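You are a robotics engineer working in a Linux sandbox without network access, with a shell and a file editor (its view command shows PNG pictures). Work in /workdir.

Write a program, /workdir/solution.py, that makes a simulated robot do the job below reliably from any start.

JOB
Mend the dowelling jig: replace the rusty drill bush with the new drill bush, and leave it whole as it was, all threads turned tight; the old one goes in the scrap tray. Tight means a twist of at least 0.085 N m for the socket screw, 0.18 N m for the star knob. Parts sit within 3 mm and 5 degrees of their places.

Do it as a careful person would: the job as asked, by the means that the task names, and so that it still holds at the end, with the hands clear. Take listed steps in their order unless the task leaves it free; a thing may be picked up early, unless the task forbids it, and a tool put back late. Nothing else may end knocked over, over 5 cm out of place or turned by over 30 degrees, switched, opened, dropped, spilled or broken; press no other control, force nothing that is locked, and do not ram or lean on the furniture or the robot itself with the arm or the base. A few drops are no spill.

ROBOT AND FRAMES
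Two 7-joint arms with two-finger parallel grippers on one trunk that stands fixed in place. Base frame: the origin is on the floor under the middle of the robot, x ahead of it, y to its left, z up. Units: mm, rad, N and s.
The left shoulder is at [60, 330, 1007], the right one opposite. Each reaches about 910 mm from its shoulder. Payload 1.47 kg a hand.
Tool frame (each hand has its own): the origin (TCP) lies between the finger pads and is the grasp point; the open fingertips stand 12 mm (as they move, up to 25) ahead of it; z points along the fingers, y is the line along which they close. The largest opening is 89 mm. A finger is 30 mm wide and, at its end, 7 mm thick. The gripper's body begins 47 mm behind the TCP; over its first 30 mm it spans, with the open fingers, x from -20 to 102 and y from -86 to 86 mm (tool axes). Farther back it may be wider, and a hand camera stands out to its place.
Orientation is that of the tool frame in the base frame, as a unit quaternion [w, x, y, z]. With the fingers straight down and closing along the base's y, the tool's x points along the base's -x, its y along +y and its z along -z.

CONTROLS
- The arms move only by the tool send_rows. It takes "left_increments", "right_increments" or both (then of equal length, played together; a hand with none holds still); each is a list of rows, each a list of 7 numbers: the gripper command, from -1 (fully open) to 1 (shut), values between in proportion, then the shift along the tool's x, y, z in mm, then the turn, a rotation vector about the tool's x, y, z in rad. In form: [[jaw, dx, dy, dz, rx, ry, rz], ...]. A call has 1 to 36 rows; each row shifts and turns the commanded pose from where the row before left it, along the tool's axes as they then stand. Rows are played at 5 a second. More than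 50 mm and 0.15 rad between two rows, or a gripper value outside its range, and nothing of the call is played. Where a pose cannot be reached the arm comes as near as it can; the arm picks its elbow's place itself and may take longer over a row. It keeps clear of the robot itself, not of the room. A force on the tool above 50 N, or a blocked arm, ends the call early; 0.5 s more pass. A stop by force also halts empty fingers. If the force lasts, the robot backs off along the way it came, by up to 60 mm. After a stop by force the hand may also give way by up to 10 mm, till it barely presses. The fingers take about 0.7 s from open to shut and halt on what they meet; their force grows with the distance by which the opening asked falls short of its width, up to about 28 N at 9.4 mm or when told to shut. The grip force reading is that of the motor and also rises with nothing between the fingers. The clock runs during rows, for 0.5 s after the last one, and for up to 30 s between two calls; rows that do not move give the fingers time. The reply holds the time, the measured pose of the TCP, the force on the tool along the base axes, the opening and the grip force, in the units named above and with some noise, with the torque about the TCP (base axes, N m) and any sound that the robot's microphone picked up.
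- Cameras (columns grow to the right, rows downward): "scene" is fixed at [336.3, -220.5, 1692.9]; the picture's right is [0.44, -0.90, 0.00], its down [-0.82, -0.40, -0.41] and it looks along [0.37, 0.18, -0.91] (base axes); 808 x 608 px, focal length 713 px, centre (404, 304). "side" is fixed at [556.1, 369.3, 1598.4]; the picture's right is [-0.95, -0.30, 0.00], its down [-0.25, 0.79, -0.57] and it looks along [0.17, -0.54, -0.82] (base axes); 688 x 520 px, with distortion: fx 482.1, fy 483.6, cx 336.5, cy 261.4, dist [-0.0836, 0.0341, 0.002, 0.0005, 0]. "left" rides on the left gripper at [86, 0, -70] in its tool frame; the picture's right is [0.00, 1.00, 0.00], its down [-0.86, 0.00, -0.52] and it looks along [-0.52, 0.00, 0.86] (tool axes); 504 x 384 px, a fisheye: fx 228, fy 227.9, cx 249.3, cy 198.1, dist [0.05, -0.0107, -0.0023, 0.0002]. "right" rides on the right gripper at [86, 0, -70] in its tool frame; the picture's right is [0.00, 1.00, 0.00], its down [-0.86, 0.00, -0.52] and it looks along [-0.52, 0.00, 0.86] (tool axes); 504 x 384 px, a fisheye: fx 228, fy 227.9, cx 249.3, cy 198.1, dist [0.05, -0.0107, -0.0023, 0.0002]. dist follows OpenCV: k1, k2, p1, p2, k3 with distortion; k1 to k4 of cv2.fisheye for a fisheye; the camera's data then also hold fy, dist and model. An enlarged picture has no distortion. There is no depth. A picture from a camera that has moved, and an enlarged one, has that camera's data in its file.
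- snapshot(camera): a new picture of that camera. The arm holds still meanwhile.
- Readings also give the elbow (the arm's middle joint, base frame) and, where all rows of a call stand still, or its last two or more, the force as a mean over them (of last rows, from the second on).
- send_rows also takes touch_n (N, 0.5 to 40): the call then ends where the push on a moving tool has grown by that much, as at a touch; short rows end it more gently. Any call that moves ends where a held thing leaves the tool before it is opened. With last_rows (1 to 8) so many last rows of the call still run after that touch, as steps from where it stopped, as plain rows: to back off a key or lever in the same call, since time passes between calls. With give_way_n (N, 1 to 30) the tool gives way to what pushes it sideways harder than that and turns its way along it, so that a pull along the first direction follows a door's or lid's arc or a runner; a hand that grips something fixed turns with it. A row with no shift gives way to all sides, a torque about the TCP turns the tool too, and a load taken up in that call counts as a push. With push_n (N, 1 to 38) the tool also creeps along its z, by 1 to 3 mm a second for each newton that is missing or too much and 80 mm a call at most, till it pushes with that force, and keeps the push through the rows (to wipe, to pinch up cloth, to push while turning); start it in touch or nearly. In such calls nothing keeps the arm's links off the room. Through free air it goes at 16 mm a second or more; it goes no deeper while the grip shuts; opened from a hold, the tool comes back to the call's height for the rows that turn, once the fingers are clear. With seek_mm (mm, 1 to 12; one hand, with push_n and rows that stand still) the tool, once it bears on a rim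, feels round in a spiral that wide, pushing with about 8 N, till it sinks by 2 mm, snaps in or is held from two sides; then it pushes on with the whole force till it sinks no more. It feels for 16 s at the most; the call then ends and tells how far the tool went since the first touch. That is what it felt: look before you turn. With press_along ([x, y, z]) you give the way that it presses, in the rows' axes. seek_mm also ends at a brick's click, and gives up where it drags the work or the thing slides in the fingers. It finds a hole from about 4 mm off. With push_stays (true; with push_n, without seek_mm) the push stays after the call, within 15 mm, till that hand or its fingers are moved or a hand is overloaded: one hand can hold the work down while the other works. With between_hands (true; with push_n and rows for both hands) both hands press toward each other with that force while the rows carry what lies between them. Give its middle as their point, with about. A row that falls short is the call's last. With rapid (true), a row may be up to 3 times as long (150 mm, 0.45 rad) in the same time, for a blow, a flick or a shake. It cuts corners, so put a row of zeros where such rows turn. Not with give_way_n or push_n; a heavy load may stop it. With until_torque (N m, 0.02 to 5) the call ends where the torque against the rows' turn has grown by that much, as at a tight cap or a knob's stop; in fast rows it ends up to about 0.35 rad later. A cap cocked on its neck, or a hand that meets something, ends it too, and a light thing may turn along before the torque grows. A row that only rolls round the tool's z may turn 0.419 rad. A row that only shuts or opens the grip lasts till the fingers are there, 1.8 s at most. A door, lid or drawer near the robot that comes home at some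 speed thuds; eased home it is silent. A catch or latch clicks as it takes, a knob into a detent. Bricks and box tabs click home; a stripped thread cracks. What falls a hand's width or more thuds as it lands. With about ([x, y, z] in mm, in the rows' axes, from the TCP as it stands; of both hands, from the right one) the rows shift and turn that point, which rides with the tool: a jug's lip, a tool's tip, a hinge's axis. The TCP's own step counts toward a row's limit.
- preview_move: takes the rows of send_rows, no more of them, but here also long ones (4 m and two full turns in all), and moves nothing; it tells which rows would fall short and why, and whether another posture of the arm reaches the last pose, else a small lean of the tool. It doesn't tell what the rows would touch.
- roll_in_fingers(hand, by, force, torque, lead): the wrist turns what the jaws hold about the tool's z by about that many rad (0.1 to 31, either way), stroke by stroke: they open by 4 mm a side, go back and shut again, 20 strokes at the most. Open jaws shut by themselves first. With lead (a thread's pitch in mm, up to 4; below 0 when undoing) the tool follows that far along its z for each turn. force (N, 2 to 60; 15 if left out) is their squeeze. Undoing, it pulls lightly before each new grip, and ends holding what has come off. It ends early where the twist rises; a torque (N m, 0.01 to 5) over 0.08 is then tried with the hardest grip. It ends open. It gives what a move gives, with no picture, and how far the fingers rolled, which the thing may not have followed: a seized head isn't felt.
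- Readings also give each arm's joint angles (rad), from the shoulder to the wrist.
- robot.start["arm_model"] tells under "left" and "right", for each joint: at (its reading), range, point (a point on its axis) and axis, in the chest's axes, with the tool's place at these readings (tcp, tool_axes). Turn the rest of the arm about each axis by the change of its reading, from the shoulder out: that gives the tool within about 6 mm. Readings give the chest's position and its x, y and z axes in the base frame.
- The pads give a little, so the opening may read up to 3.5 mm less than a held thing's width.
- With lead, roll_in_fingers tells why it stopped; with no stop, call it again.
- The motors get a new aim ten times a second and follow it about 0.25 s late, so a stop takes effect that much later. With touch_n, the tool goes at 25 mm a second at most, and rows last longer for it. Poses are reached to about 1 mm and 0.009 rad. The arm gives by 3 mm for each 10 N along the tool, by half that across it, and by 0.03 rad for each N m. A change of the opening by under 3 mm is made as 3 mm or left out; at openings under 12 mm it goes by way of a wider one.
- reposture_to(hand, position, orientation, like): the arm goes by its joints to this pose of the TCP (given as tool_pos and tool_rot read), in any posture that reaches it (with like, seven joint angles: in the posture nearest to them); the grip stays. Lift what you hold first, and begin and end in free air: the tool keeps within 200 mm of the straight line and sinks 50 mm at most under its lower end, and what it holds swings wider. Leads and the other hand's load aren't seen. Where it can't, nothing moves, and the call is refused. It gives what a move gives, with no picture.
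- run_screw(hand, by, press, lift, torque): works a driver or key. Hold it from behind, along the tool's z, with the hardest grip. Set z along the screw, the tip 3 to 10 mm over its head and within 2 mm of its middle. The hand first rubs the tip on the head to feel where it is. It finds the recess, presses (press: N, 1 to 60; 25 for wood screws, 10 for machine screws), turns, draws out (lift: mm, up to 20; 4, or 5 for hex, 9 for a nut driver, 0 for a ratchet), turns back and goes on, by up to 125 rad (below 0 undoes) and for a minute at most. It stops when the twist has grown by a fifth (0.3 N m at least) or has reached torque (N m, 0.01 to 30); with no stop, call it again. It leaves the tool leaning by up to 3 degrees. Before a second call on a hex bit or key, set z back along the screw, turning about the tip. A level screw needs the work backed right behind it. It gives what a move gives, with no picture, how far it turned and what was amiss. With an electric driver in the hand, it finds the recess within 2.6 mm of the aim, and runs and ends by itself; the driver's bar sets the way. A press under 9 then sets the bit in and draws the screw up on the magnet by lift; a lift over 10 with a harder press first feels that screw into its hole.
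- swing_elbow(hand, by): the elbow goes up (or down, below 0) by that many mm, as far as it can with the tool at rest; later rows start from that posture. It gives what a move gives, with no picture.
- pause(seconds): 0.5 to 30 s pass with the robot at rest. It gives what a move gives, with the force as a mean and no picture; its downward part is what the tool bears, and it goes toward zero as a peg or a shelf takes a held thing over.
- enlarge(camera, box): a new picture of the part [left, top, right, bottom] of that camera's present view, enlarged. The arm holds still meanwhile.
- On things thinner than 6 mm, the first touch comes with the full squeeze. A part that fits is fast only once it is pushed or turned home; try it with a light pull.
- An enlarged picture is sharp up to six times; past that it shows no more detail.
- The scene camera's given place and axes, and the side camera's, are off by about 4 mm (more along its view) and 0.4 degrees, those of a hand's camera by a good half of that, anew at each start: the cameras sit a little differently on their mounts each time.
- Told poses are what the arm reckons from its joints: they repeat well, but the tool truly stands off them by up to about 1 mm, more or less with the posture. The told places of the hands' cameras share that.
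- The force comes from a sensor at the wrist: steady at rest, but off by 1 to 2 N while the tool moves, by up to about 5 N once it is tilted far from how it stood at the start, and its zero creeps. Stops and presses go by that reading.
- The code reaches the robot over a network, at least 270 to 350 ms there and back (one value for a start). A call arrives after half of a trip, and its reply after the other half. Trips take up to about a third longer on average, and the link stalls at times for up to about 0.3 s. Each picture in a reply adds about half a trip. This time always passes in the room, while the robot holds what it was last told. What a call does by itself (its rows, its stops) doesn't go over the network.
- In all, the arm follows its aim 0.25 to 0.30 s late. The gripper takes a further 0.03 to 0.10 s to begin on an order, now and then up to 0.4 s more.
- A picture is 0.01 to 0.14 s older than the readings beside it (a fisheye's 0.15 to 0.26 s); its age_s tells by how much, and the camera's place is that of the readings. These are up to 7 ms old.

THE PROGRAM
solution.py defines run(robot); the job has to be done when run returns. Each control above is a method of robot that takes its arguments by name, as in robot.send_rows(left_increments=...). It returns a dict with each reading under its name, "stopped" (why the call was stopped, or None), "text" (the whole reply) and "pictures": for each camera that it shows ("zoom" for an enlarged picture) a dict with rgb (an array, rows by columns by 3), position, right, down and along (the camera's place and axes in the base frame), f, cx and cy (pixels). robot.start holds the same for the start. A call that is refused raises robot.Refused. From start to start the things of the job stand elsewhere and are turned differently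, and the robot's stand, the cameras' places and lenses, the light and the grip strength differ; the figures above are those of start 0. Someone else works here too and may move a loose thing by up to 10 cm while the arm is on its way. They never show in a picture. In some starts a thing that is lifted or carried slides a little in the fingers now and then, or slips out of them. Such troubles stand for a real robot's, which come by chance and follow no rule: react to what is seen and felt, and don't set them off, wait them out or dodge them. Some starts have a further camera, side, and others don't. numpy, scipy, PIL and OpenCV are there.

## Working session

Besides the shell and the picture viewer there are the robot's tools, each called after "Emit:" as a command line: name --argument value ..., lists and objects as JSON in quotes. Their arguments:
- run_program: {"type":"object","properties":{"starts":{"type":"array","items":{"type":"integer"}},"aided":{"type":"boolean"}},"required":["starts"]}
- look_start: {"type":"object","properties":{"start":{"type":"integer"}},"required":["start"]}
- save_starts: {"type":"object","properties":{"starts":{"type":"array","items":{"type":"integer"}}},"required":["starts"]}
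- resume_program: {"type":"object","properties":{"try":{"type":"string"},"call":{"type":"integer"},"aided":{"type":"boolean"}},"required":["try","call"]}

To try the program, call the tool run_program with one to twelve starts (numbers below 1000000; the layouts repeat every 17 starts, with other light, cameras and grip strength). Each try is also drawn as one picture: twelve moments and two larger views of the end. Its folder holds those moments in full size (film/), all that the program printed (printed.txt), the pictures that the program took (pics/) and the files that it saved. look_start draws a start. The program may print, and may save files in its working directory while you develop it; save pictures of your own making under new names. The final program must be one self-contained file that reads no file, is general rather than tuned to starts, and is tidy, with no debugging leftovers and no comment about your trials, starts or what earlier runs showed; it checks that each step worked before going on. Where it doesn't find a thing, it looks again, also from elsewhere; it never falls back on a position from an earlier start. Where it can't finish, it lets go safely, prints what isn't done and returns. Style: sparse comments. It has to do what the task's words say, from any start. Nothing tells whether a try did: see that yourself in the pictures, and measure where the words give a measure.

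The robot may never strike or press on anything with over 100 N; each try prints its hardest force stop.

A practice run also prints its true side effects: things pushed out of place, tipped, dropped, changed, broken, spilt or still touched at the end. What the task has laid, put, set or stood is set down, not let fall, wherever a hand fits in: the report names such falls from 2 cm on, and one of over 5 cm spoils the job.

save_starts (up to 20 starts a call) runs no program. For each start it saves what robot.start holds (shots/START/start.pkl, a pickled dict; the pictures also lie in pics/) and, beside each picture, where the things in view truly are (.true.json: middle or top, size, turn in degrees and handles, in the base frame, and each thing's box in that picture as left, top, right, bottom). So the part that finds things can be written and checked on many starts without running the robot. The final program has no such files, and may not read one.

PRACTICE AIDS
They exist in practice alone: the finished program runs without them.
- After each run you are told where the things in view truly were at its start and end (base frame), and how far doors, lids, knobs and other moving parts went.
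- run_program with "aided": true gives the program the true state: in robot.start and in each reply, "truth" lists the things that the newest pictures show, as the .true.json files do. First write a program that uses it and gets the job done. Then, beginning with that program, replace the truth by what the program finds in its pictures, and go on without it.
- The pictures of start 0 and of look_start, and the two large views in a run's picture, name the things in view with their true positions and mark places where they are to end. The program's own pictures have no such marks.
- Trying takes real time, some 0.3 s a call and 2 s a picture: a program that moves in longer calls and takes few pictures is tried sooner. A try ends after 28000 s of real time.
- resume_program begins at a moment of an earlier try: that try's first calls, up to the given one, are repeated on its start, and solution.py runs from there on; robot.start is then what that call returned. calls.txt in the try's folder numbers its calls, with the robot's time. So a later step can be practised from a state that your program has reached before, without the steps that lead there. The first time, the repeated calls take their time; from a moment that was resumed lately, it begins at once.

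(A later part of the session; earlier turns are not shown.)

Emit:
run_program --starts '[1,2,3,4,5,6,7,8,9,10,11,12]' --aided true

```text
start 1: the program ran to its end; ended at 29 s after 24 calls; force stops 0; side effects: none; picture: runs/007_start1/film.png
truly, at the start (base frame, mm): dowelling jig body middle [619.0, -166.0, 782.0], turned -105.0 degrees; drill bush middle [618.0, -133.0, 779.0], turned -105.0 degrees; drill bush middle [832.0, 131.0, 769.0], turned 174.0 degrees; drill bush middle [601.0, -194.0, 779.0], turned -105.0 degrees; keeper plate middle [619.0, -166.0, 792.0], turned -105.0 degrees; stop bar middle [636.0, -171.0, 801.0], turned -105.0 degrees; socket screw middle [625.0, -109.0, 786.0], turned -105.0 degrees; socket screw middle [594.0, -218.0, 786.0], turned -105.0 degrees; star knob middle [636.0, -171.0, 820.0], turned -105.0 degrees; rusty drill bush middle [610.0, -163.0, 779.0], turned -105.0 degrees; scrap tray top [790.0, -350.0, 753.0], turned -90.0 degrees; tee handle hex key middle [633.0, -349.0, 810.0], turned -90.0 degrees; jig repair job board middle [705.0, -100.0, 767.0], turned -90.0 degrees; scrap tray middle [790.0, -350.0, 760.0], turned -90.0 degrees
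truly, at the end (base frame, mm): dowelling jig body middle [619.0, -166.0, 782.0], turned -105.0 degrees; drill bush middle [618.0, -133.0, 779.0], turned -105.0 degrees; drill bush middle [832.0, 131.0, 769.0], turned 174.0 degrees; drill bush middle [601.0, -194.0, 779.0], turned -105.0 degrees; keeper plate middle [619.0, -166.0, 792.0], turned -105.0 degrees; stop bar middle [636.0, -171.0, 801.0], turned -105.0 degrees; socket screw middle [625.0, -109.0, 786.0], turned -105.0 degrees; socket screw middle [594.0, -218.0, 786.0], turned -105.0 degrees; star knob middle [636.0, -171.0, 820.0], turned -105.0 degrees; rusty drill bush middle [610.0, -163.0, 779.0], turned -105.0 degrees; scrap tray top [790.0, -350.0, 753.0], turned -90.0 degrees; jig repair job board middle [705.0, -100.0, 767.0], turned -90.0 degrees; tee handle hex key middle [633.0, -349.0, 810.0], turned -90.0 degrees; scrap tray middle [790.0, -350.0, 760.0], turned -90.0 degrees; box divider middle [580.0, -155.0, 555.0], turned -90.0 degrees; care kit job board middle [705.0, -155.0, 540.0], turned -90.0 degrees
start 0.0 tcp [459.7  58.1 978. ] w 88.8 0.0 bush [832.0, 131.0, 769.0] 0 rel [ 372.3   72.9 -209. ] jig [619.0, -166.0, 782.0] -105.0 None
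over 3.2 tcp [734.6 112.6 904.6] w 40.5 0.0 bush [832.0, 131.0, 769.0] 0 rel [  97.4   18.4 -135.6] jig [619.0, -166.0, 782.0] -105.0 None
near 4.8 tcp [734.9 112.4 903.2] w 40.5 0.1 bush [832.0, 131.0, 769.0] 0 rel [  97.1   18.6 -134.2] jig [619.0, -166.0, 782.0] -105.0 None
grip 8.3 tcp [736.4 114.3 900.3] w 0.0 21.5 bush [832.0, 131.0, 769.0] 0 rel [  95.6   16.7 -131.3] jig [619.0, -166.0, 782.0] -105.0 None
lift 9.8 tcp [737.1 115.1 899. ] w 0.0 21.0 bush [832.0, 131.0, 769.0] 0 rel [  94.9   15.9 -130. ] jig [619.0, -166.0, 782.0] -105.0 None
carried 10.8 tcp [737.2 113.8 898.2] w 0.0 21.2 bush [832.0, 131.0, 769.0] 0 rel [  94.8   17.2 -129.2] jig [619.0, -166.0, 782.0] -105.0 None
back 11.9 tcp [738.1 114.9 896.7] w 0.0 20.8 bush [832.0, 131.0, 769.0] 0 rel [  93.9   16.1 -127.7] jig [619.0, -166.0, 782.0] -105.0 None
carried 12.9 tcp [737.2 113.9 896.8] w 0.0 21.3 bush [832.0, 131.0, 769.0] 0 rel [  94.8   17.1 -127.8] jig [619.0, -166.0, 782.0] -105.0 None
back 14.0 tcp [738.  114.9 895.5] w 0.0 21.0 bush [832.0, 131.0, 769.0] 0 rel [  94.    16.1 -126.5] jig [619.0, -166.0, 782.0] -105.0 None
down 15.7 tcp [739.7 115.2 892. ] w 0.0 20.7 bush [832.0, 131.0, 769.0] 0 rel [  92.3   15.8 -123. ] jig [619.0, -166.0, 782.0] -105.0 None
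left 18.4 tcp [739.5 114.9 892.7] w 40.0 0.0 bush [832.0, 131.0, 769.0] 0 rel [  92.5   16.1 -123.7] jig [619.0, -166.0, 782.0] -105.0 None
jig t 23.8 right [ 618.8 -165.7  899.9] yaw -15.06 z [-0.52 -3.97] w 88.8 g 0.1 F [-0.2  0.3 -0.1] T [-0.04, -0.03, -0.01] q [2.684, -0.651, -2.182, 1.63, -0.574, 1.168, -2.238] stop None
jig t 26.1 right [ 619.7 -166.   899.7] yaw -105.11 z [-4.39 -0.84] w 88.8 g 0.1 F [-0.2 -0.2  0.1] T [0.02, -0.02, -0.01] q [2.789, -0.581, -2.337, 1.632, -0.452, 1.127, -0.74] stop None
jig t 28.5 right [ 619.5 -166.9  899.3] yaw 164.94 z [-4.23 -1.46] w 88.8 g 0.0 F [-0.1 -0.2  0.1] T [0.04, -0.01, 0.0] q [2.786, -0.581, -2.339, 1.635, -0.45, 1.126, 0.827] stop None
end 28.5 tcp [480.9 251.2 999.3] w 40.0 0.1 bush [832.0, 131.0, 769.0] 0 rel [ 351.1 -120.2 -230.3] jig [619.0, -166.0, 782.0] -105.0 None

start 2: the program ran to its end; ended at 17 s after 10 calls; force stops 0; side effects: none; picture: runs/007_start2/film.png
truly, at the start (base frame, mm): dowelling jig body middle [704.0, -205.0, 782.0], turned -40.0 degrees; drill bush middle [673.0, -192.0, 779.0], turned -40.0 degrees; drill bush middle [840.0, 148.0, 749.0], turned 22.0 degrees; drill bush middle [722.0, -233.0, 779.0], turned -40.0 degrees; keeper plate middle [704.0, -205.0, 792.0], turned -40.0 degrees; stop bar middle [715.0, -192.0, 801.0], turned -40.0 degrees; socket screw middle [654.0, -176.0, 786.0], turned -40.0 degrees; socket screw middle [741.0, -249.0, 786.0], turned -40.0 degrees; star knob middle [715.0, -192.0, 820.0], turned -40.0 degrees; rusty drill bush middle [698.0, -213.0, 779.0], turned -40.0 degrees; scrap tray top [790.0, -450.0, 753.0], turned -90.0 degrees; tee handle hex key middle [633.0, -449.0, 810.0], turned -90.0 degrees
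truly, at the end (base frame, mm): dowelling jig body middle [704.0, -205.0, 782.0], turned -40.0 degrees; drill bush middle [673.0, -192.0, 779.0], turned -40.0 degrees; drill bush middle [840.0, 148.0, 749.0], turned 22.0 degrees; drill bush middle [722.0, -233.0, 779.0], turned -40.0 degrees; keeper plate middle [704.0, -205.0, 792.0], turned -40.0 degrees; stop bar middle [715.0, -192.0, 801.0], turned -40.0 degrees; socket screw middle [654.0, -176.0, 786.0], turned -40.0 degrees; socket screw middle [741.0, -249.0, 786.0], turned -40.0 degrees; star knob middle [715.0, -192.0, 820.0], turned -40.0 degrees; rusty drill bush middle [698.0, -213.0, 779.0], turned -40.0 degrees; scrap tray top [790.0, -450.0, 753.0], turned -90.0 degrees; jig repair job board middle [705.0, -200.0, 767.0], turned -90.0 degrees; tee handle hex key middle [633.0, -449.0, 810.0], turned -90.0 degrees; scrap tray middle [790.0, -450.0, 760.0], turned -90.0 degrees; dowelling jig leaflet middle [1042.0, -83.0, 873.0], turned -93.0 degrees; care kit job board middle [705.0, -255.0, 540.0], turned -90.0 degrees
start 0.0 tcp [ 500.7  106.3 1038. ] w 88.8 0.1 bush [840.0, 148.0, 749.0] 82 rel [ 339.3   41.7 -289. ] jig [704.0, -205.0, 782.0] -40.0 None
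over 3.2 tcp [739.8 136.4 910.5] w 40.3 0.0 bush [840.0, 148.0, 749.0] 82 rel [ 100.2   11.6 -161.5] jig [704.0, -205.0, 782.0] -40.0 None
jig t 10.0 right [ 703.8 -204.9  900.3] yaw 49.90 z [-0.84  1.81] w 88.8 g 0.1 F [0.1 0.1 0. ] T [-0.02, 0.02, 0.0] q [-2.47, -0.876, 2.314, 1.182, 0.625, 1.332, 2.164] stop None
jig t 13.7 right [ 703.1 -204.5  899.5] yaw -13.33 z [-3.97  0.46] w 88.8 g 0.1 F [0.2 0.4 0. ] T [-0.05, 0.04, 0.0] q [-2.311, -1.421, 1.375, 1.126, 1.517, 1.815, 3.06] stop None
jig t 16.1 right [ 703.3 -203.5  899.7] yaw -13.33 z [-3.97  0.46] w 88.8 g 0.1 F [0.3 0.4 0. ] T [-0.06, 0.06, 0.0] q [-2.311, -1.421, 1.375, 1.122, 1.517, 1.815, 3.061] stop None
end 16.1 tcp [479.7 249.1 999.7] w 40.3 0.1 bush [840.0, 148.0, 749.0] 82 rel [ 360.3 -101.1 -250.7] jig [704.0, -205.0, 782.0] -40.0 None

start 3: the program ran to its end; ended at 35 s after 24 calls; force stops 0; side effects: none; picture: runs/007_start3/film.png
truly, at the start (base frame, mm): dowelling jig body middle [656.0, -158.0, 782.0], turned -147.0 degrees; drill bush middle [678.0, -132.0, 779.0], turned -147.0 degrees; drill bush middle [743.0, 171.0, 769.0], turned -42.0 degrees; drill bush middle [624.0, -167.0, 779.0], turned -147.0 degrees; keeper plate middle [656.0, -158.0, 792.0], turned -147.0 degrees; stop bar middle [665.0, -172.0, 801.0], turned -147.0 degrees; socket screw middle [699.0, -119.0, 786.0], turned -147.0 degrees; socket screw middle [603.0, -180.0, 786.0], turned -147.0 degrees; star knob middle [665.0, -172.0, 820.0], turned -147.0 degrees; rusty drill bush middle [651.0, -149.0, 779.0], turned -147.0 degrees; scrap tray top [790.0, -350.0, 753.0], turned -90.0 degrees; tee handle hex key middle [633.0, -349.0, 810.0], turned -90.0 degrees; jig repair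 job board middle [705.0, -100.0, 767.0], turned -90.0 degrees
truly, at the end (base frame, mm): dowelling jig body middle [656.0, -158.0, 782.0], turned -147.0 degrees; drill bush middle [678.0, -132.0, 779.0], turned -147.0 degrees; drill bush middle [743.0, 172.0, 769.0], turned -43.0 degrees; drill bush middle [624.0, -167.0, 779.0], turned -147.0 degrees; keeper plate middle [656.0, -158.0, 792.0], turned -147.0 degrees; stop bar middle [665.0, -172.0, 801.0], turned -147.0 degrees; socket screw middle [699.0, -119.0, 786.0], turned -147.0 degrees; socket screw middle [603.0, -180.0, 786.0], turned -147.0 degrees; star knob middle [665.0, -172.0, 820.0], turned -147.0 degrees; rusty drill bush middle [651.0, -149.0, 779.0], turned -147.0 degrees; scrap tray top [790.0, -350.0, 753.0], turned -90.0 degrees; jig repair job board middle [705.0, -100.0, 767.0], turned -90.0 degrees; tee handle hex key middle [633.0, -349.0, 810.0], turned -90.0 degrees; scrap tray middle [790.0, -350.0, 760.0], turned -90.0 degrees; care kit job board middle [705.0, -155.0, 540.0], turned -90.0 degrees; dowelling jig leaflet middle [1034.0, -76.0, 873.0], turned -90.0 degrees
start 0.0 tcp [ 458.1   63.3 1021.8] w 88.8 0.0 bush [743.0, 171.0, 769.0] 0 rel [ 284.9  107.7 -252.8] jig [656.0, -158.0, 782.0] -147.0 None
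over 3.8 tcp [743.1 171.3 879.6] w 40.4 0.1 bush [743.0, 171.0, 769.0] 0 rel [  -0.1   -0.3 -110.6] jig [656.0, -158.0, 782.0] -147.0 None
near 5.6 tcp [742.6 170.1 838.9] w 40.4 0.1 bush [743.0, 171.0, 769.0] 0 rel [  0.4   0.9 -69.9] jig [656.0, -158.0, 782.0] -147.0 None
grip 10.2 tcp [742.5 170.6 800.4] w 14.0 27.8 bush [743.0, 171.0, 769.0] 1 rel [  0.5   0.4 -31.4] jig [656.0, -158.0, 782.0] -147.0 None
lift 12.2 tcp [743.4 171.5 838.6] w 14.0 27.6 bush [743.0, 172.0, 807.0] 1 rel [ -0.4   0.5 -31.6] jig [656.0, -158.0, 782.0] -147.0 None
carried 13.8 tcp [713.4  80.7 879.8] w 14.0 27.9 bush [713.0, 81.0, 849.0] 1 rel [ -0.4   0.3 -30.8] jig [656.0, -158.0, 782.0] -147.0 None
back 15.3 tcp [742.6 171.1 838.7] w 14.0 28.0 bush [742.0, 172.0, 807.0] 1 rel [ -0.6   0.9 -31.7] jig [656.0, -158.0, 782.0] -147.0 None
carried 17.6 tcp [712.6  81.5 879.3] w 14.0 27.3 bush [713.0, 82.0, 848.0] 1 rel [  0.4   0.5 -31.3] jig [656.0, -158.0, 782.0] -147.0 None
back 19.8 tcp [742.6 170.3 838.9] w 14.0 28.1 bush [743.0, 171.0, 807.0] 1 rel [  0.4   0.7 -31.9] jig [656.0, -158.0, 782.0] -147.0 None
down 21.6 tcp [743.6 171.3 800.7] w 14.0 27.6 bush [744.0, 172.0, 770.0] 1 rel [  0.4   0.7 -30.7] jig [656.0, -158.0, 782.0] -147.0 None
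left 24.1 tcp [742.6 170.7 877.8] w 40.0 0.0 bush [743.0, 172.0, 769.0] 0 rel [   0.4    1.3 -108.8] jig [656.0, -158.0, 782.0] -147.0 None
jig t 30.1 right [ 655.9 -158.6  899.2] yaw -56.97 z [-3.67 -2.56] w 88.8 g 0.1 F [ 0.4 -0.3 -0.2] T [0.02, 0.07, -0.01] q [2.812, -0.763, -2.253, 1.419, -0.602, 1.248, -1.532] stop None
jig t 32.4 right [ 656.2 -158.1  899.7] yaw -147.12 z [0. 0.] w 88.8 g 0.0 F [ 0.1 -0.4 -0.1] T [0.05, 0.0, 0.0] q [2.85, -0.728, -2.325, 1.426, -0.543, 1.22, 0.01] stop None
jig t 34.7 right [ 655.9 -157.5  899.6] yaw 123.03 z [ 1.76 -0.95] w 88.8 g 0.1 F [ 0.   0.1 -0.2] T [-0.01, 0.01, 0.01] q [2.857, -0.723, -2.335, 1.429, -0.536, 1.216, 1.578] stop None
end 34.7 tcp [ 481.1  250.2 1000.9] w 40.0 0.1 bush [743.0, 172.0, 769.0] 0 rel [ 261.9  -78.2 -231.9] jig [656.0, -158.0, 782.0] -147.0 None

start 4: the program ran to its end; ended at 33 s after 24 calls; force stops 0; side effects: none; picture: runs/007_start4/film.png
truly, at the start (base frame, mm): dowelling jig body middle [663.0, -128.0, 782.0], turned -135.0 degrees; drill bush middle [679.0, -98.0, 779.0], turned -135.0 degrees; drill bush middle [782.0, 184.0, 760.0], turned -19.0 degrees; drill bush middle [634.0, -143.0, 779.0], turned -135.0 degrees; keeper plate middle [664.0, -128.0, 792.0], turned -135.0 degrees; stop bar middle [675.0, -140.0, 801.0], turned -135.0 degrees; socket screw middle [697.0, -81.0, 786.0], turned -135.0 degrees; socket screw middle [616.0, -161.0, 786.0], turned -135.0 degrees; star knob middle [675.0, -140.0, 820.0], turned -135.0 degrees; rusty drill bush middle [656.0, -121.0, 779.0], turned -135.0 degrees; scrap tray top [790.0, -400.0, 753.0], turned -90.0 degrees; tee handle hex key middle [633.0, -399.0, 810.0], turned -90.0 degrees;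 jig repair job board middle [705.0, -150.0, 767.0], turned -90.0 degrees
truly, at the end (base frame, mm): dowelling jig body middle [663.0, -128.0, 782.0], turned -135.0 degrees; drill bush middle [679.0, -98.0, 779.0], turned -135.0 degrees; drill bush middle [782.0, 184.0, 760.0], turned -19.0 degrees; drill bush middle [634.0, -143.0, 779.0], turned -135.0 degrees; keeper plate middle [664.0, -128.0, 792.0], turned -135.0 degrees; stop bar middle [675.0, -140.0, 801.0], turned -135.0 degrees; socket screw middle [697.0, -81.0, 786.0], turned -135.0 degrees; socket screw middle [616.0, -161.0, 786.0], turned -135.0 degrees; star knob middle [675.0, -140.0, 820.0], turned -135.0 degrees; rusty drill bush middle [656.0, -121.0, 779.0], turned -135.0 degrees; scrap tray top [790.0, -400.0, 753.0], turned -90.0 degrees; jig repair job board middle [705.0, -150.0, 767.0], turned -90.0 degrees; tee handle hex key middle [633.0, -399.0, 810.0], turned -90.0 degrees; scrap tray middle [790.0, -400.0, 760.0], turned -90.0 degrees; box divider middle [580.0, -205.0, 555.0], turned -90.0 degrees; care kit job board middle [705.0, -205.0, 540.0], turned -90.0 degrees
start 0.0 tcp [ 380.6   88.7 1100. ] w 88.8 0.1 bush [782.0, 184.0, 760.0] 0 rel [ 401.4   95.3 -340. ] jig [663.0, -128.0, 782.0] -135.0 None
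over 4.0 tcp [757.1 179.  882.4] w 40.0 0.2 bush [782.0, 184.0, 760.0] 0 rel [  24.9    5.  -122.4] jig [663.0, -128.0, 782.0] -135.0 None
near 5.6 tcp [758.9 180.3 873.7] w 40.0 0.0 bush [782.0, 184.0, 760.0] 0 rel [  23.1    3.7 -113.7] jig [663.0, -128.0, 782.0] -135.0 None
grip 9.5 tcp [765.8 182.6 846.9] w 0.0 20.7 bush [782.0, 184.0, 760.0] 0 rel [ 16.2   1.4 -86.9] jig [663.0, -128.0, 782.0] -135.0 None
lift 11.0 tcp [766.  182.5 845.6] w 0.0 20.6 bush [782.0, 184.0, 760.0] 0 rel [ 16.    1.5 -85.6] jig [663.0, -128.0, 782.0] -135.0 None
carried 12.4 tcp [761.  163.8 850.6] w 0.0 21.4 bush [782.0, 184.0, 760.0] 0 rel [ 21.   20.2 -90.6] jig [663.0, -128.0, 782.0] -135.0 None
back 13.6 tcp [761.6 165.2 848.3] w 0.0 21.0 bush [782.0, 184.0, 760.0] 0 rel [ 20.4  18.8 -88.3] jig [663.0, -128.0, 782.0] -135.0 None
carried 14.7 tcp [756.5 147.5 853.7] w 0.0 21.1 bush [782.0, 184.0, 760.0] 0 rel [ 25.5  36.5 -93.7] jig [663.0, -128.0, 782.0] -135.0 None
back 15.8 tcp [759.3 154.9 849.8] w 0.0 21.6 bush [782.0, 184.0, 760.0] 0 rel [ 22.7  29.1 -89.8] jig [663.0, -128.0, 782.0] -135.0 None
down 17.5 tcp [764.6 164.4 831.6] w 0.0 21.2 bush [782.0, 184.0, 760.0] 0 rel [ 17.4  19.6 -71.6] jig [663.0, -128.0, 782.0] -135.0 None
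left 20.0 tcp [763.9 165.2 833.7] w 40.0 0.1 bush [782.0, 184.0, 760.0] 0 rel [ 18.1  18.8 -73.7] jig [663.0, -128.0, 782.0] -135.0 None
jig t 26.8 right [ 663.  -127.7  899.2] yaw -45.18 z [ 1.85 -0.77] w 88.8 g 0.0 F [-0.1 -0.3 -0.1] T [0.04, -0.02, 0.0] q [0.913, 0.84, -0.925, 1.321, 0.663, 1.297, -2.372] stop None
jig t 29.9 right [ 663.3 -128.   900. ] yaw -134.97 z [ 1.53 -3.69] w 88.8 g 0.0 F [0.3 0.  0.1] T [0.01, 0.05, 0.0] q [1.005, 0.974, -1.162, 1.299, 0.876, 1.403, -0.892] stop None
jig t 32.3 right [ 663.9 -128.   900.5] yaw 134.82 z [ 0.31 -4.46] w 88.8 g 0.0 F [ 0.  -0.2 -0.2] T [0.03, -0.01, 0.0] q [1.044, 1.093, -1.335, 1.279, 1.042, 1.503, 0.628] stop None
end 32.3 tcp [ 479.6  249.4 1000. ] w 40.0 0.1 bush [782.0, 184.0, 760.0] 0 rel [ 302.4  -65.4 -240. ] jig [663.0, -128.0, 782.0] -135.0 None

start 5: the program ran to its end; ended at 33 s after 24 calls; force stops 0; side effects: none; picture: runs/007_start5/film.png
truly, at the start (base frame, mm): dowelling jig body middle [723.0, -186.0, 782.0], turned -93.0 degrees; drill bush middle [715.0, -153.0, 779.0], turned -93.0 degrees; drill bush middle [797.0, 78.0, 769.0], turned -74.0 degrees; drill bush middle [712.0, -217.0, 779.0], turned -93.0 degrees; keeper plate middle [724.0, -186.0, 792.0], turned -93.0 degrees; stop bar middle [741.0, -187.0, 801.0], turned -93.0 degrees; socket screw middle [717.0, -128.0, 786.0], turned -93.0 degrees; socket screw middle [710.0, -242.0, 786.0], turned -93.0 degrees; star knob middle [740.0, -187.0, 820.0], turned -93.0 degrees; rusty drill bush middle [713.0, -185.0, 779.0], turned -93.0 degrees; scrap tray top [840.0, -450.0, 753.0], turned -90.0 degrees; tee handle hex key middle [683.0, -449.0, 810.0], turned -90.0 degrees
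truly, at the end (base frame, mm): dowelling jig body middle [723.0, -186.0, 782.0], turned -93.0 degrees; drill bush middle [715.0, -153.0, 779.0], turned -93.0 degrees; drill bush middle [797.0, 78.0, 769.0], turned -74.0 degrees; drill bush middle [712.0, -217.0, 779.0], turned -93.0 degrees; keeper plate middle [724.0, -186.0, 792.0], turned -93.0 degrees; stop bar middle [741.0, -187.0, 801.0], turned -93.0 degrees; socket screw middle [717.0, -128.0, 786.0], turned -93.0 degrees; socket screw middle [710.0, -242.0, 786.0], turned -93.0 degrees; star knob middle [740.0, -187.0, 820.0], turned -93.0 degrees; rusty drill bush middle [713.0, -185.0, 779.0], turned -93.0 degrees; scrap tray top [840.0, -450.0, 753.0], turned -90.0 degrees; jig repair job board middle [755.0, -200.0, 767.0], turned -90.0 degrees; tee handle hex key middle [683.0, -449.0, 810.0], turned -90.0 degrees; scrap tray middle [840.0, -450.0, 760.0], turned -90.0 degrees; dowelling jig leaflet middle [1076.0, -230.0, 873.0], turned -102.0 degrees; box divider middle [630.0, -255.0, 555.0], turned -90.0 degrees
start 0.0 tcp [ 389.2   43.1 1059.8] w 88.9 0.1 bush [797.0, 78.0, 769.0] 0 rel [ 407.8   34.9 -290.8] jig [723.0, -186.0, 782.0] -93.0 None
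over 3.8 tcp [717.1  71.5 913.9] w 40.0 0.0 bush [797.0, 78.0, 769.0] 0 rel [  79.9    6.5 -144.9] jig [723.0, -186.0, 782.0] -93.0 None
near 5.5 tcp [717.9  71.7 912.5] w 40.0 0.1 bush [797.0, 78.0, 769.0] 0 rel [  79.1    6.3 -143.5] jig [723.0, -186.0, 782.0] -93.0 None
grip 9.7 tcp [721.2  73.1 904.5] w 0.0 20.3 bush [797.0, 78.0, 769.0] 0 rel [  75.8    4.9 -135.5] jig [723.0, -186.0, 782.0] -93.0 None
lift 11.5 tcp [722.1  73.4 902.2] w 0.0 19.2 bush [797.0, 78.0, 769.0] 0 rel [  74.9    4.6 -133.2] jig [723.0, -186.0, 782.0] -93.0 None
carried 12.6 tcp [722.4  72.5 902.2] w 0.0 19.4 bush [797.0, 78.0, 769.0] 0 rel [  74.6    5.5 -133.2] jig [723.0, -186.0, 782.0] -93.0 None
back 13.7 tcp [723.   73.8 900.1] w 0.0 20.0 bush [797.0, 78.0, 769.0] 0 rel [  74.     4.2 -131.1] jig [723.0, -186.0, 782.0] -93.0 None
carried 14.8 tcp [722.5  72.5 899.4] w 0.0 19.6 bush [797.0, 78.0, 769.0] 0 rel [  74.5    5.5 -130.4] jig [723.0, -186.0, 782.0] -93.0 None
back 15.9 tcp [723.3  73.  898.1] w 0.0 19.9 bush [797.0, 78.0, 769.0] 0 rel [  73.7    5.  -129.1] jig [723.0, -186.0, 782.0] -93.0 None
down 17.6 tcp [724.8  73.1 894.9] w 0.0 19.9 bush [797.0, 78.0, 769.0] 0 rel [  72.2    4.9 -125.9] jig [723.0, -186.0, 782.0] -93.0 None
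left 20.6 tcp [725.6  73.3 895. ] w 40.0 0.0 bush [797.0, 78.0, 769.0] 0 rel [  71.4    4.7 -126. ] jig [723.0, -186.0, 782.0] -93.0 None
jig t 27.0 right [ 723.4 -186.1  899. ] yaw -3.09 z [-1.94  2.05] w 88.9 g 0.0 F [-0.5  0.1 -0.1] T [-0.01, -0.09, 0.0] q [2.93, -1.011, -2.236, 0.972, -0.735, 1.438, -2.583] stop None
jig t 29.5 right [ 723.  -186.   899.1] yaw -93.00 z [0. 0.] w 88.9 g 0.2 F [-0.5 -0.2 -0.2] T [0.03, -0.09, 0.0] q [2.967, -0.967, -2.347, 0.988, -0.637, 1.401, -1.045] stop None
jig t 32.0 right [ 722.9 -186.1  899.4] yaw 176.79 z [-1.94  2.05] w 88.9 g 0.0 F [-0.3  0.2 -0.4] T [-0.03, -0.06, 0.0] q [2.969, -0.965, -2.353, 0.988, -0.632, 1.4, 0.527] stop None
end 32.0 tcp [478.8 249.3 999.5] w 40.0 0.0 bush [797.0, 78.0, 769.0] 0 rel [ 318.2 -171.3 -230.5] jig [723.0, -186.0, 782.0] -93.0 None

start 6: the program ran to its end; ended at 31 s after 24 calls; force stops 0; side effects: none; picture: runs/007_start6/film.png
truly, at the start (base frame, mm): dowelling jig body middle [634.0, -168.0, 782.0], turned -124.0 degrees; drill bush middle [643.0, -136.0, 779.0], turned -124.0 degrees; drill bush middle [826.0, 93.0, 769.0], turned 37.0 degrees; drill bush middle [607.0, -189.0, 779.0], turned -124.0 degrees; keeper plate middle [634.0, -168.0, 792.0], turned -124.0 degrees; stop bar middle [648.0, -177.0, 801.0], turned -124.0 degrees; socket screw middle [657.0, -115.0, 786.0], turned -124.0 degrees; socket screw middle [593.0, -209.0, 786.0], turned -124.0 degrees; star knob middle [648.0, -177.0, 820.0], turned -124.0 degrees; rusty drill bush middle [625.0, -162.0, 779.0], turned -124.0 degrees; scrap tray top [790.0, -450.0, 753.0], turned -90.0 degrees; tee handle hex key middle [633.0, -449.0, 810.0], turned -90.0 degrees
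truly, at the end (base frame, mm): dowelling jig body middle [634.0, -168.0, 782.0], turned -124.0 degrees; drill bush middle [643.0, -136.0, 779.0], turned -124.0 degrees; drill bush middle [826.0, 93.0, 769.0], turned 37.0 degrees; drill bush middle [607.0, -189.0, 779.0], turned -124.0 degrees; keeper plate middle [634.0, -168.0, 792.0], turned -124.0 degrees; stop bar middle [648.0, -177.0, 801.0], turned -124.0 degrees; socket screw middle [657.0, -115.0, 786.0], turned -124.0 degrees; socket screw middle [593.0, -209.0, 786.0], turned -124.0 degrees; star knob middle [648.0, -177.0, 820.0], turned -124.0 degrees; rusty drill bush middle [625.0, -162.0, 779.0], turned -124.0 degrees; scrap tray top [790.0, -450.0, 753.0], turned -90.0 degrees; jig repair job board middle [705.0, -200.0, 767.0], turned -90.0 degrees; tee handle hex key middle [633.0, -449.0, 810.0], turned -90.0 degrees; scrap tray middle [790.0, -450.0, 760.0], turned -90.0 degrees; care kit job board middle [705.0, -255.0, 540.0], turned -90.0 degrees; dowelling jig leaflet middle [1059.0, -100.0, 873.0], turned -87.0 degrees
start 0.0 tcp [ 485.1   95.8 1021.6] w 88.8 0.3 bush [826.0, 93.0, 769.0] 0 rel [ 340.9   -2.8 -252.6] jig [634.0, -168.0, 782.0] -124.0 None
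over 3.4 tcp [723.9  94.2 919.8] w 39.6 0.0 bush [826.0, 93.0, 769.0] 0 rel [ 102.1   -1.2 -150.8] jig [634.0, -168.0, 782.0] -124.0 None
near 5.1 tcp [724.7  94.2 919.3] w 39.6 0.1 bush [826.0, 93.0, 769.0] 0 rel [ 101.3   -1.2 -150.3] jig [634.0, -168.0, 782.0] -124.0 None
grip 8.9 tcp [725.7  95.  915.5] w 0.0 21.8 bush [826.0, 93.0, 769.0] 0 rel [ 100.3   -2.  -146.5] jig [634.0, -168.0, 782.0] -124.0 None
lift 10.6 tcp [726.3  95.1 913.4] w 0.0 22.5 bush [826.0, 93.0, 769.0] 0 rel [  99.7   -2.1 -144.4] jig [634.0, -168.0, 782.0] -124.0 None
carried 11.7 tcp [727.4  94.2 913.6] w 0.0 21.8 bush [826.0, 93.0, 769.0] 0 rel [  98.6   -1.2 -144.6] jig [634.0, -168.0, 782.0] -124.0 None
back 12.8 tcp [727.9  94.5 911.3] w 0.0 21.9 bush [826.0, 93.0, 769.0] 0 rel [  98.1   -1.5 -142.3] jig [634.0, -168.0, 782.0] -124.0 None
carried 13.9 tcp [728.4  94.3 910.5] w 0.0 21.3 bush [826.0, 93.0, 769.0] 0 rel [  97.6   -1.3 -141.5] jig [634.0, -168.0, 782.0] -124.0 None
back 15.1 tcp [729.   94.5 909.2] w 0.0 21.9 bush [826.0, 93.0, 769.0] 0 rel [  97.    -1.5 -140.2] jig [634.0, -168.0, 782.0] -124.0 None
down 16.9 tcp [729.6  94.6 906.8] w 0.0 21.8 bush [826.0, 93.0, 769.0] 0 rel [  96.4   -1.6 -137.8] jig [634.0, -168.0, 782.0] -124.0 None
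left 19.6 tcp [730.4  94.5 906. ] w 40.0 0.1 bush [826.0, 93.0, 769.0] 0 rel [  95.6   -1.5 -137. ] jig [634.0, -168.0, 782.0] -124.0 None
jig t 25.5 right [ 634.3 -168.6  899.8] yaw -33.97 z [-0.58 -1.91] w 88.8 g 0.1 F [ 0.3 -0.4 -0.1] T [0.05, 0.04, -0.01] q [0.998, 0.719, -0.983, 1.553, 0.625, 1.211, -2.644] stop None
jig t 28.0 right [ 634.  -167.7  900.4] yaw -123.90 z [ 1.88 -3.53] w 88.8 g 0.1 F [ 0.2 -0.5  0.1] T [0.06, 0.02, 0.0] q [1.112, 0.885, -1.223, 1.532, 0.845, 1.328, -1.182] stop None
jig t 30.5 right [ 634.4 -168.6  900. ] yaw 146.03 z [-1.17 -3.83] w 88.8 g 0.2 F [ 0.1 -0.2 -0.5] T [0.03, 0.02, 0.0] q [1.155, 1.049, -1.407, 1.51, 1.031, 1.459, 0.314] stop None
end 30.5 tcp [ 479.5  249.7 1000.6] w 40.0 0.1 bush [826.0, 93.0, 769.0] 0 rel [ 346.5 -156.7 -231.6] jig [634.0, -168.0, 782.0] -124.0 None

start 7: the program ran to its end; ended at 35 s after 24 calls; force stops 0; side effects: none; picture: runs/007_start7/film.png
truly, at the start (base frame, mm): dowelling jig body middle [688.0, 12.0, 782.0], turned -76.0 degrees; drill bush middle [671.0, 41.0, 779.0], turned -76.0 degrees; drill bush middle [685.0, 138.0, 769.0], turned -2.0 degrees; drill bush middle [686.0, -21.0, 779.0], turned -76.0 degrees; keeper plate middle [688.0, 12.0, 792.0], turned -76.0 degrees; stop bar middle [705.0, 16.0, 801.0], turned -76.0 degrees; socket screw middle [665.0, 65.0, 786.0], turned -76.0 degrees; socket screw middle [692.0, -46.0, 786.0], turned -76.0 degrees; star knob middle [705.0, 16.0, 820.0], turned -76.0 degrees; rusty drill bush middle [679.0, 10.0, 779.0], turned -76.0 degrees; scrap tray top [790.0, -350.0, 753.0], turned -90.0 degrees; tee handle hex key middle [633.0, -349.0, 810.0], turned -90.0 degrees
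truly, at the end (base frame, mm): dowelling jig body middle [688.0, 12.0, 782.0], turned -76.0 degrees; drill bush middle [671.0, 41.0, 779.0], turned -76.0 degrees; drill bush middle [685.0, 139.0, 769.0], turned -5.0 degrees; drill bush middle [686.0, -21.0, 779.0], turned -76.0 degrees; keeper plate middle [688.0, 12.0, 792.0], turned -76.0 degrees; stop bar middle [705.0, 16.0, 801.0], turned -76.0 degrees; socket screw middle [665.0, 65.0, 786.0], turned -76.0 degrees; socket screw middle [692.0, -46.0, 786.0], turned -76.0 degrees; star knob middle [705.0, 16.0, 820.0], turned -76.0 degrees; rusty drill bush middle [679.0, 10.0, 779.0], turned -76.0 degrees; scrap tray top [790.0, -350.0, 753.0], turned -90.0 degrees; jig repair job board middle [705.0, -100.0, 767.0], turned -90.0 degrees; tee handle hex key middle [633.0, -349.0, 810.0], turned -90.0 degrees; dowelling jig leaflet middle [1006.0, -174.0, 873.0], turned -85.0 degrees; box divider middle [580.0, -155.0, 555.0], turned -90.0 degrees; scrap tray middle [790.0, -350.0, 760.0], turned -90.0 degrees
start 0.0 tcp [ 417.3  200.  1065.1] w 88.8 0.0 bush [685.0, 138.0, 769.0] 0 rel [ 267.7  -62.  -296.1] jig [688.0, 12.0, 782.0] -76.0 None
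over 3.9 tcp [685.  136.9 879.4] w 40.5 0.1 bush [685.0, 138.0, 769.0] 0 rel [   0.     1.1 -110.4] jig [688.0, 12.0, 782.0] -76.0 None
near 5.6 tcp [684.6 138.  838.8] w 40.5 0.1 bush [685.0, 138.0, 769.0] 0 rel [  0.4   0.  -69.8] jig [688.0, 12.0, 782.0] -76.0 None
grip 10.3 tcp [685.2 139.1 798.5] w 14.0 27.4 bush [685.0, 139.0, 769.0] 1 rel [ -0.2  -0.1 -29.5] jig [688.0, 12.0, 782.0] -76.0 None
lift 12.2 tcp [684.9 137.3 839.5] w 14.0 28.4 bush [685.0, 138.0, 810.0] 1 rel [  0.1   0.7 -29.5] jig [688.0, 12.0, 782.0] -76.0 None
carried 13.8 tcp [655.3  48.4 878.3] w 14.0 27.8 bush [655.0, 48.0, 849.0] 1 rel [ -0.3  -0.4 -29.3] jig [688.0, 12.0, 782.0] -76.0 None
back 15.4 tcp [684.9 138.5 839.7] w 14.0 27.7 bush [685.0, 138.0, 810.0] 1 rel [  0.1  -0.5 -29.7] jig [688.0, 12.0, 782.0] -76.0 None
carried 17.0 tcp [654.9  46.7 878.8] w 14.0 28.2 bush [655.0, 47.0, 849.0] 1 rel [  0.1   0.3 -29.8] jig [688.0, 12.0, 782.0] -76.0 None
back 19.3 tcp [684.2 138.2 838.8] w 14.0 27.6 bush [684.0, 138.0, 809.0] 1 rel [ -0.2  -0.2 -29.8] jig [688.0, 12.0, 782.0] -76.0 None
down 22.0 tcp [685.6 139.2 800.4] w 14.0 28.3 bush [686.0, 139.0, 771.0] 1 rel [  0.4  -0.2 -29.4] jig [688.0, 12.0, 782.0] -76.0 None
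left 24.5 tcp [685.  137.9 878. ] w 40.0 0.1 bush [685.0, 139.0, 769.0] 0 rel [   0.     1.1 -109. ] jig [688.0, 12.0, 782.0] -76.0 None
jig t 30.0 right [682.6   9.2 901.9] yaw 13.55 z [ 0.24 -1.99] w 88.8 g 0.0 F [ 0.3  0.1 -0.7] T [-0.03, 0.04, 0.01] q [0.562, 1.206, -0.36, 0.356, 0.333, 1.6, -2.941] stop None
jig t 32.4 right [682.2   9.2 903.2] yaw -76.19 z [ 0.34 -2.81] w 88.8 g 0.1 F [-0.2  0.3  0.1] T [-0.04, -0.03, 0.0] q [0.592, 1.175, -0.433, 0.424, 0.394, 1.578, -1.395] stop None
jig t 34.7 right [682.5   8.8 903.1] yaw -166.22 z [ 2.46 -3.73] w 88.8 g 0.0 F [-0.1  0.2  0. ] T [-0.02, 0.0, 0.0] q [0.609, 1.168, -0.49, 0.449, 0.445, 1.571, 0.164] stop None
end 34.7 tcp [ 481.4  250.7 1001.1] w 40.0 0.0 bush [685.0, 139.0, 769.0] 0 rel [ 203.6 -111.7 -232.1] jig [688.0, 12.0, 782.0] -76.0 None

start 8: the program ran to its end; ended at 37 s after 24 calls; force stops 0; side effects: none; picture: runs/007_start8/film.png
truly, at the start (base frame, mm): dowelling jig body middle [648.0, 53.0, 782.0], turned -130.0 degrees; drill bush middle [660.0, 84.0, 779.0], turned -130.0 degrees; drill bush middle [766.0, 215.0, 769.0], turned -169.0 degrees; drill bush middle [619.0, 35.0, 779.0], turned -130.0 degrees; keeper plate middle [648.0, 53.0, 792.0], turned -130.0 degrees; stop bar middle [661.0, 43.0, 801.0], turned -130.0 degrees; socket screw middle [677.0, 103.0, 786.0], turned -130.0 degrees; socket screw middle [603.0, 16.0, 786.0], turned -130.0 degrees; star knob middle [661.0, 42.0, 820.0], turned -130.0 degrees; rusty drill bush middle [640.0, 60.0, 779.0], turned -130.0 degrees; scrap tray top [790.0, -350.0, 753.0], turned -90.0 degrees; tee handle hex key middle [636.0, -349.0, 810.0], turned -90.0 degrees; jig repair job board middle [705.0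, -100.0, 767.0], turned -90.0 degrees
truly, at the end (base frame, mm): dowelling jig body middle [648.0, 53.0, 782.0], turned -130.0 degrees; drill bush middle [660.0, 84.0, 779.0], turned -130.0 degrees; drill bush middle [767.0, 215.0, 769.0], turned -165.0 degrees; drill bush middle [619.0, 35.0, 779.0], turned -130.0 degrees; keeper plate middle [648.0, 53.0, 792.0], turned -130.0 degrees; stop bar middle [661.0, 43.0, 801.0], turned -130.0 degrees; socket screw middle [677.0, 103.0, 786.0], turned -130.0 degrees; socket screw middle [603.0, 16.0, 786.0], turned -130.0 degrees; star knob middle [661.0, 42.0, 820.0], turned -130.0 degrees; rusty drill bush middle [640.0, 60.0, 779.0], turned -130.0 degrees; scrap tray top [790.0, -350.0, 753.0], turned -90.0 degrees; jig repair job board middle [705.0, -100.0, 767.0], turned -90.0 degrees; tee handle hex key middle [636.0, -349.0, 810.0], turned -90.0 degrees; box divider middle [580.0, -155.0, 555.0], turned -90.0 degrees; dowelling jig leaflet middle [1052.0, -20.0, 873.0], turned -99.0 degrees; care kit job board middle [705.0, -155.0, 540.0], turned -90.0 degrees
start 0.0 tcp [ 428.8  174.7 1023.6] w 88.7 0.0 bush [766.0, 215.0, 769.0] 0 rel [ 337.2   40.3 -254.6] jig [648.0, 53.0, 782.0] -130.0 None
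over 3.7 tcp [764.7 216.2 877.8] w 39.7 0.1 bush [766.0, 215.0, 769.0] 0 rel [   1.3   -1.2 -108.8] jig [648.0, 53.0, 782.0] -130.0 None
near 6.0 tcp [767.8 213.2 841. ] w 39.7 0.1 bush [766.0, 215.0, 769.0] 0 rel [ -1.8   1.8 -72. ] jig [648.0, 53.0, 782.0] -130.0 None
grip 10.7 tcp [766.3 215.1 800. ] w 13.6 27.7 bush [766.0, 215.0, 769.0] 0 rel [ -0.3  -0.1 -31. ] jig [648.0, 53.0, 782.0] -130.0 None
lift 12.7 tcp [766.4 215.  838.7] w 13.6 28.0 bush [766.0, 215.0, 808.0] 1 rel [ -0.4   0.  -30.7] jig [648.0, 53.0, 782.0] -130.0 None
carried 14.4 tcp [735.9 124.8 880.1] w 13.6 27.6 bush [736.0, 125.0, 849.0] 1 rel [  0.1   0.2 -31.1] jig [648.0, 53.0, 782.0] -130.0 None
back 16.8 tcp [765.6 214.8 838.3] w 13.6 28.0 bush [766.0, 215.0, 807.0] 1 rel [  0.4   0.2 -31.3] jig [648.0, 53.0, 782.0] -130.0 None
carried 18.4 tcp [735.9 124.  879.6] w 13.6 28.3 bush [736.0, 124.0, 848.0] 1 rel [  0.1   0.  -31.6] jig [648.0, 53.0, 782.0] -130.0 None
back 20.0 tcp [766.1 215.9 838.3] w 13.6 27.9 bush [766.0, 216.0, 807.0] 1 rel [ -0.1   0.1 -31.3] jig [648.0, 53.0, 782.0] -130.0 None
down 22.7 tcp [766.4 215.6 801. ] w 13.6 27.5 bush [767.0, 215.0, 770.0] 0 rel [  0.6  -0.6 -31. ] jig [648.0, 53.0, 782.0] -130.0 None
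left 25.5 tcp [764.5 215.4 878.7] w 39.7 0.1 bush [767.0, 215.0, 769.0] 0 rel [   2.5   -0.4 -109.7] jig [648.0, 53.0, 782.0] -130.0 None
jig t 31.3 right [648.   53.  900.1] yaw -39.88 z [3.24 3.08] w 88.7 g 0.1 F [-0.3  0.2  0.2] T [-0.03, -0.03, 0.01] q [0.827, 1.091, -0.728, 0.693, 0.634, 1.501, -2.059] stop None
jig t 33.6 right [648.   52.6 900. ] yaw -130.10 z [-0.84  1.81] w 88.7 g 0.0 F [-0.2  0.2  0. ] T [-0.03, -0.02, 0.01] q [0.84, 1.119, -0.812, 0.67, 0.712, 1.531, -0.499] stop None
jig t 36.0 right [648.   52.6 900. ] yaw 139.87 z [ 1.88 -0.69] w 88.7 g 0.0 F [0.  0.1 0.1] T [-0.02, 0.01, 0.02] q [0.876, 1.152, -0.956, 0.674, 0.843, 1.559, 1.04] stop None
end 36.0 tcp [ 482.1  249.2 1000.4] w 39.7 0.1 bush [767.0, 215.0, 769.0] 0 rel [ 284.9  -34.2 -231.4] jig [648.0, 53.0, 782.0] -130.0 None

start 9: the program ran to its end; ended at 33 s after 24 calls; force stops 0; side effects: none; picture: runs/007_start9/film.png
truly, at the start (base frame, mm): dowelling jig body middle [605.0, -185.0, 782.0], turned -95.0 degrees; drill bush middle [598.0, -152.0, 779.0], turned -95.0 degrees; drill bush middle [685.0, 147.0, 769.0], turned -123.0 degrees; drill bush middle [592.0, -216.0, 779.0], turned -95.0 degrees; keeper plate middle [605.0, -185.0, 792.0], turned -95.0 degrees; stop bar middle [622.0, -186.0, 801.0], turned -95.0 degrees; socket screw middle [600.0, -127.0, 786.0], turned -95.0 degrees; socket screw middle [589.0, -240.0, 786.0], turned -95.0 degrees; star knob middle [622.0, -186.0, 820.0], turned -95.0 degrees; rusty drill bush middle [595.0, -184.0, 779.0], turned -95.0 degrees; scrap tray top [790.0, -400.0, 753.0], turned -90.0 degrees; tee handle hex key middle [633.0, -399.0, 810.0], turned -90.0 degrees; jig repair job board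 middle [705.0, -150.0, 767.0], turned -90.0 degrees
truly, at the end (base frame, mm): dowelling jig body middle [605.0, -185.0, 782.0], turned -95.0 degrees; drill bush middle [598.0, -152.0, 779.0], turned -95.0 degrees; drill bush middle [686.0, 147.0, 769.0], turned -123.0 degrees; drill bush middle [592.0, -216.0, 779.0], turned -95.0 degrees; keeper plate middle [605.0, -185.0, 792.0], turned -95.0 degrees; stop bar middle [622.0, -186.0, 801.0], turned -95.0 degrees; socket screw middle [600.0, -127.0, 786.0], turned -95.0 degrees; socket screw middle [589.0, -240.0, 786.0], turned -95.0 degrees; star knob middle [622.0, -186.0, 820.0], turned -95.0 degrees; rusty drill bush middle [595.0, -184.0, 779.0], turned -95.0 degrees; scrap tray top [790.0, -400.0, 753.0], turned -90.0 degrees; jig repair job board middle [705.0, -150.0, 767.0], turned -90.0 degrees; tee handle hex key middle [633.0, -399.0, 810.0], turned -90.0 degrees; scrap tray middle [790.0, -400.0, 760.0], turned -90.0 degrees; care kit job board middle [705.0, -205.0, 540.0], turned -90.0 degrees
start 0.0 tcp [ 462.3   25.8 1037.6] w 88.8 0.1 bush [685.0, 147.0, 769.0] 0 rel [ 222.7  121.2 -268.6] jig [605.0, -185.0, 782.0] -95.0 None
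over 2.9 tcp [686.3 146.  881. ] w 39.7 0.0 bush [685.0, 147.0, 769.0] 0 rel [  -1.3    1.  -112. ] jig [605.0, -185.0, 782.0] -95.0 None
near 4.7 tcp [683.9 147.7 837.2] w 39.7 0.0 bush [685.0, 147.0, 769.0] 0 rel [  1.1  -0.7 -68.2] jig [605.0, -185.0, 782.0] -95.0 None
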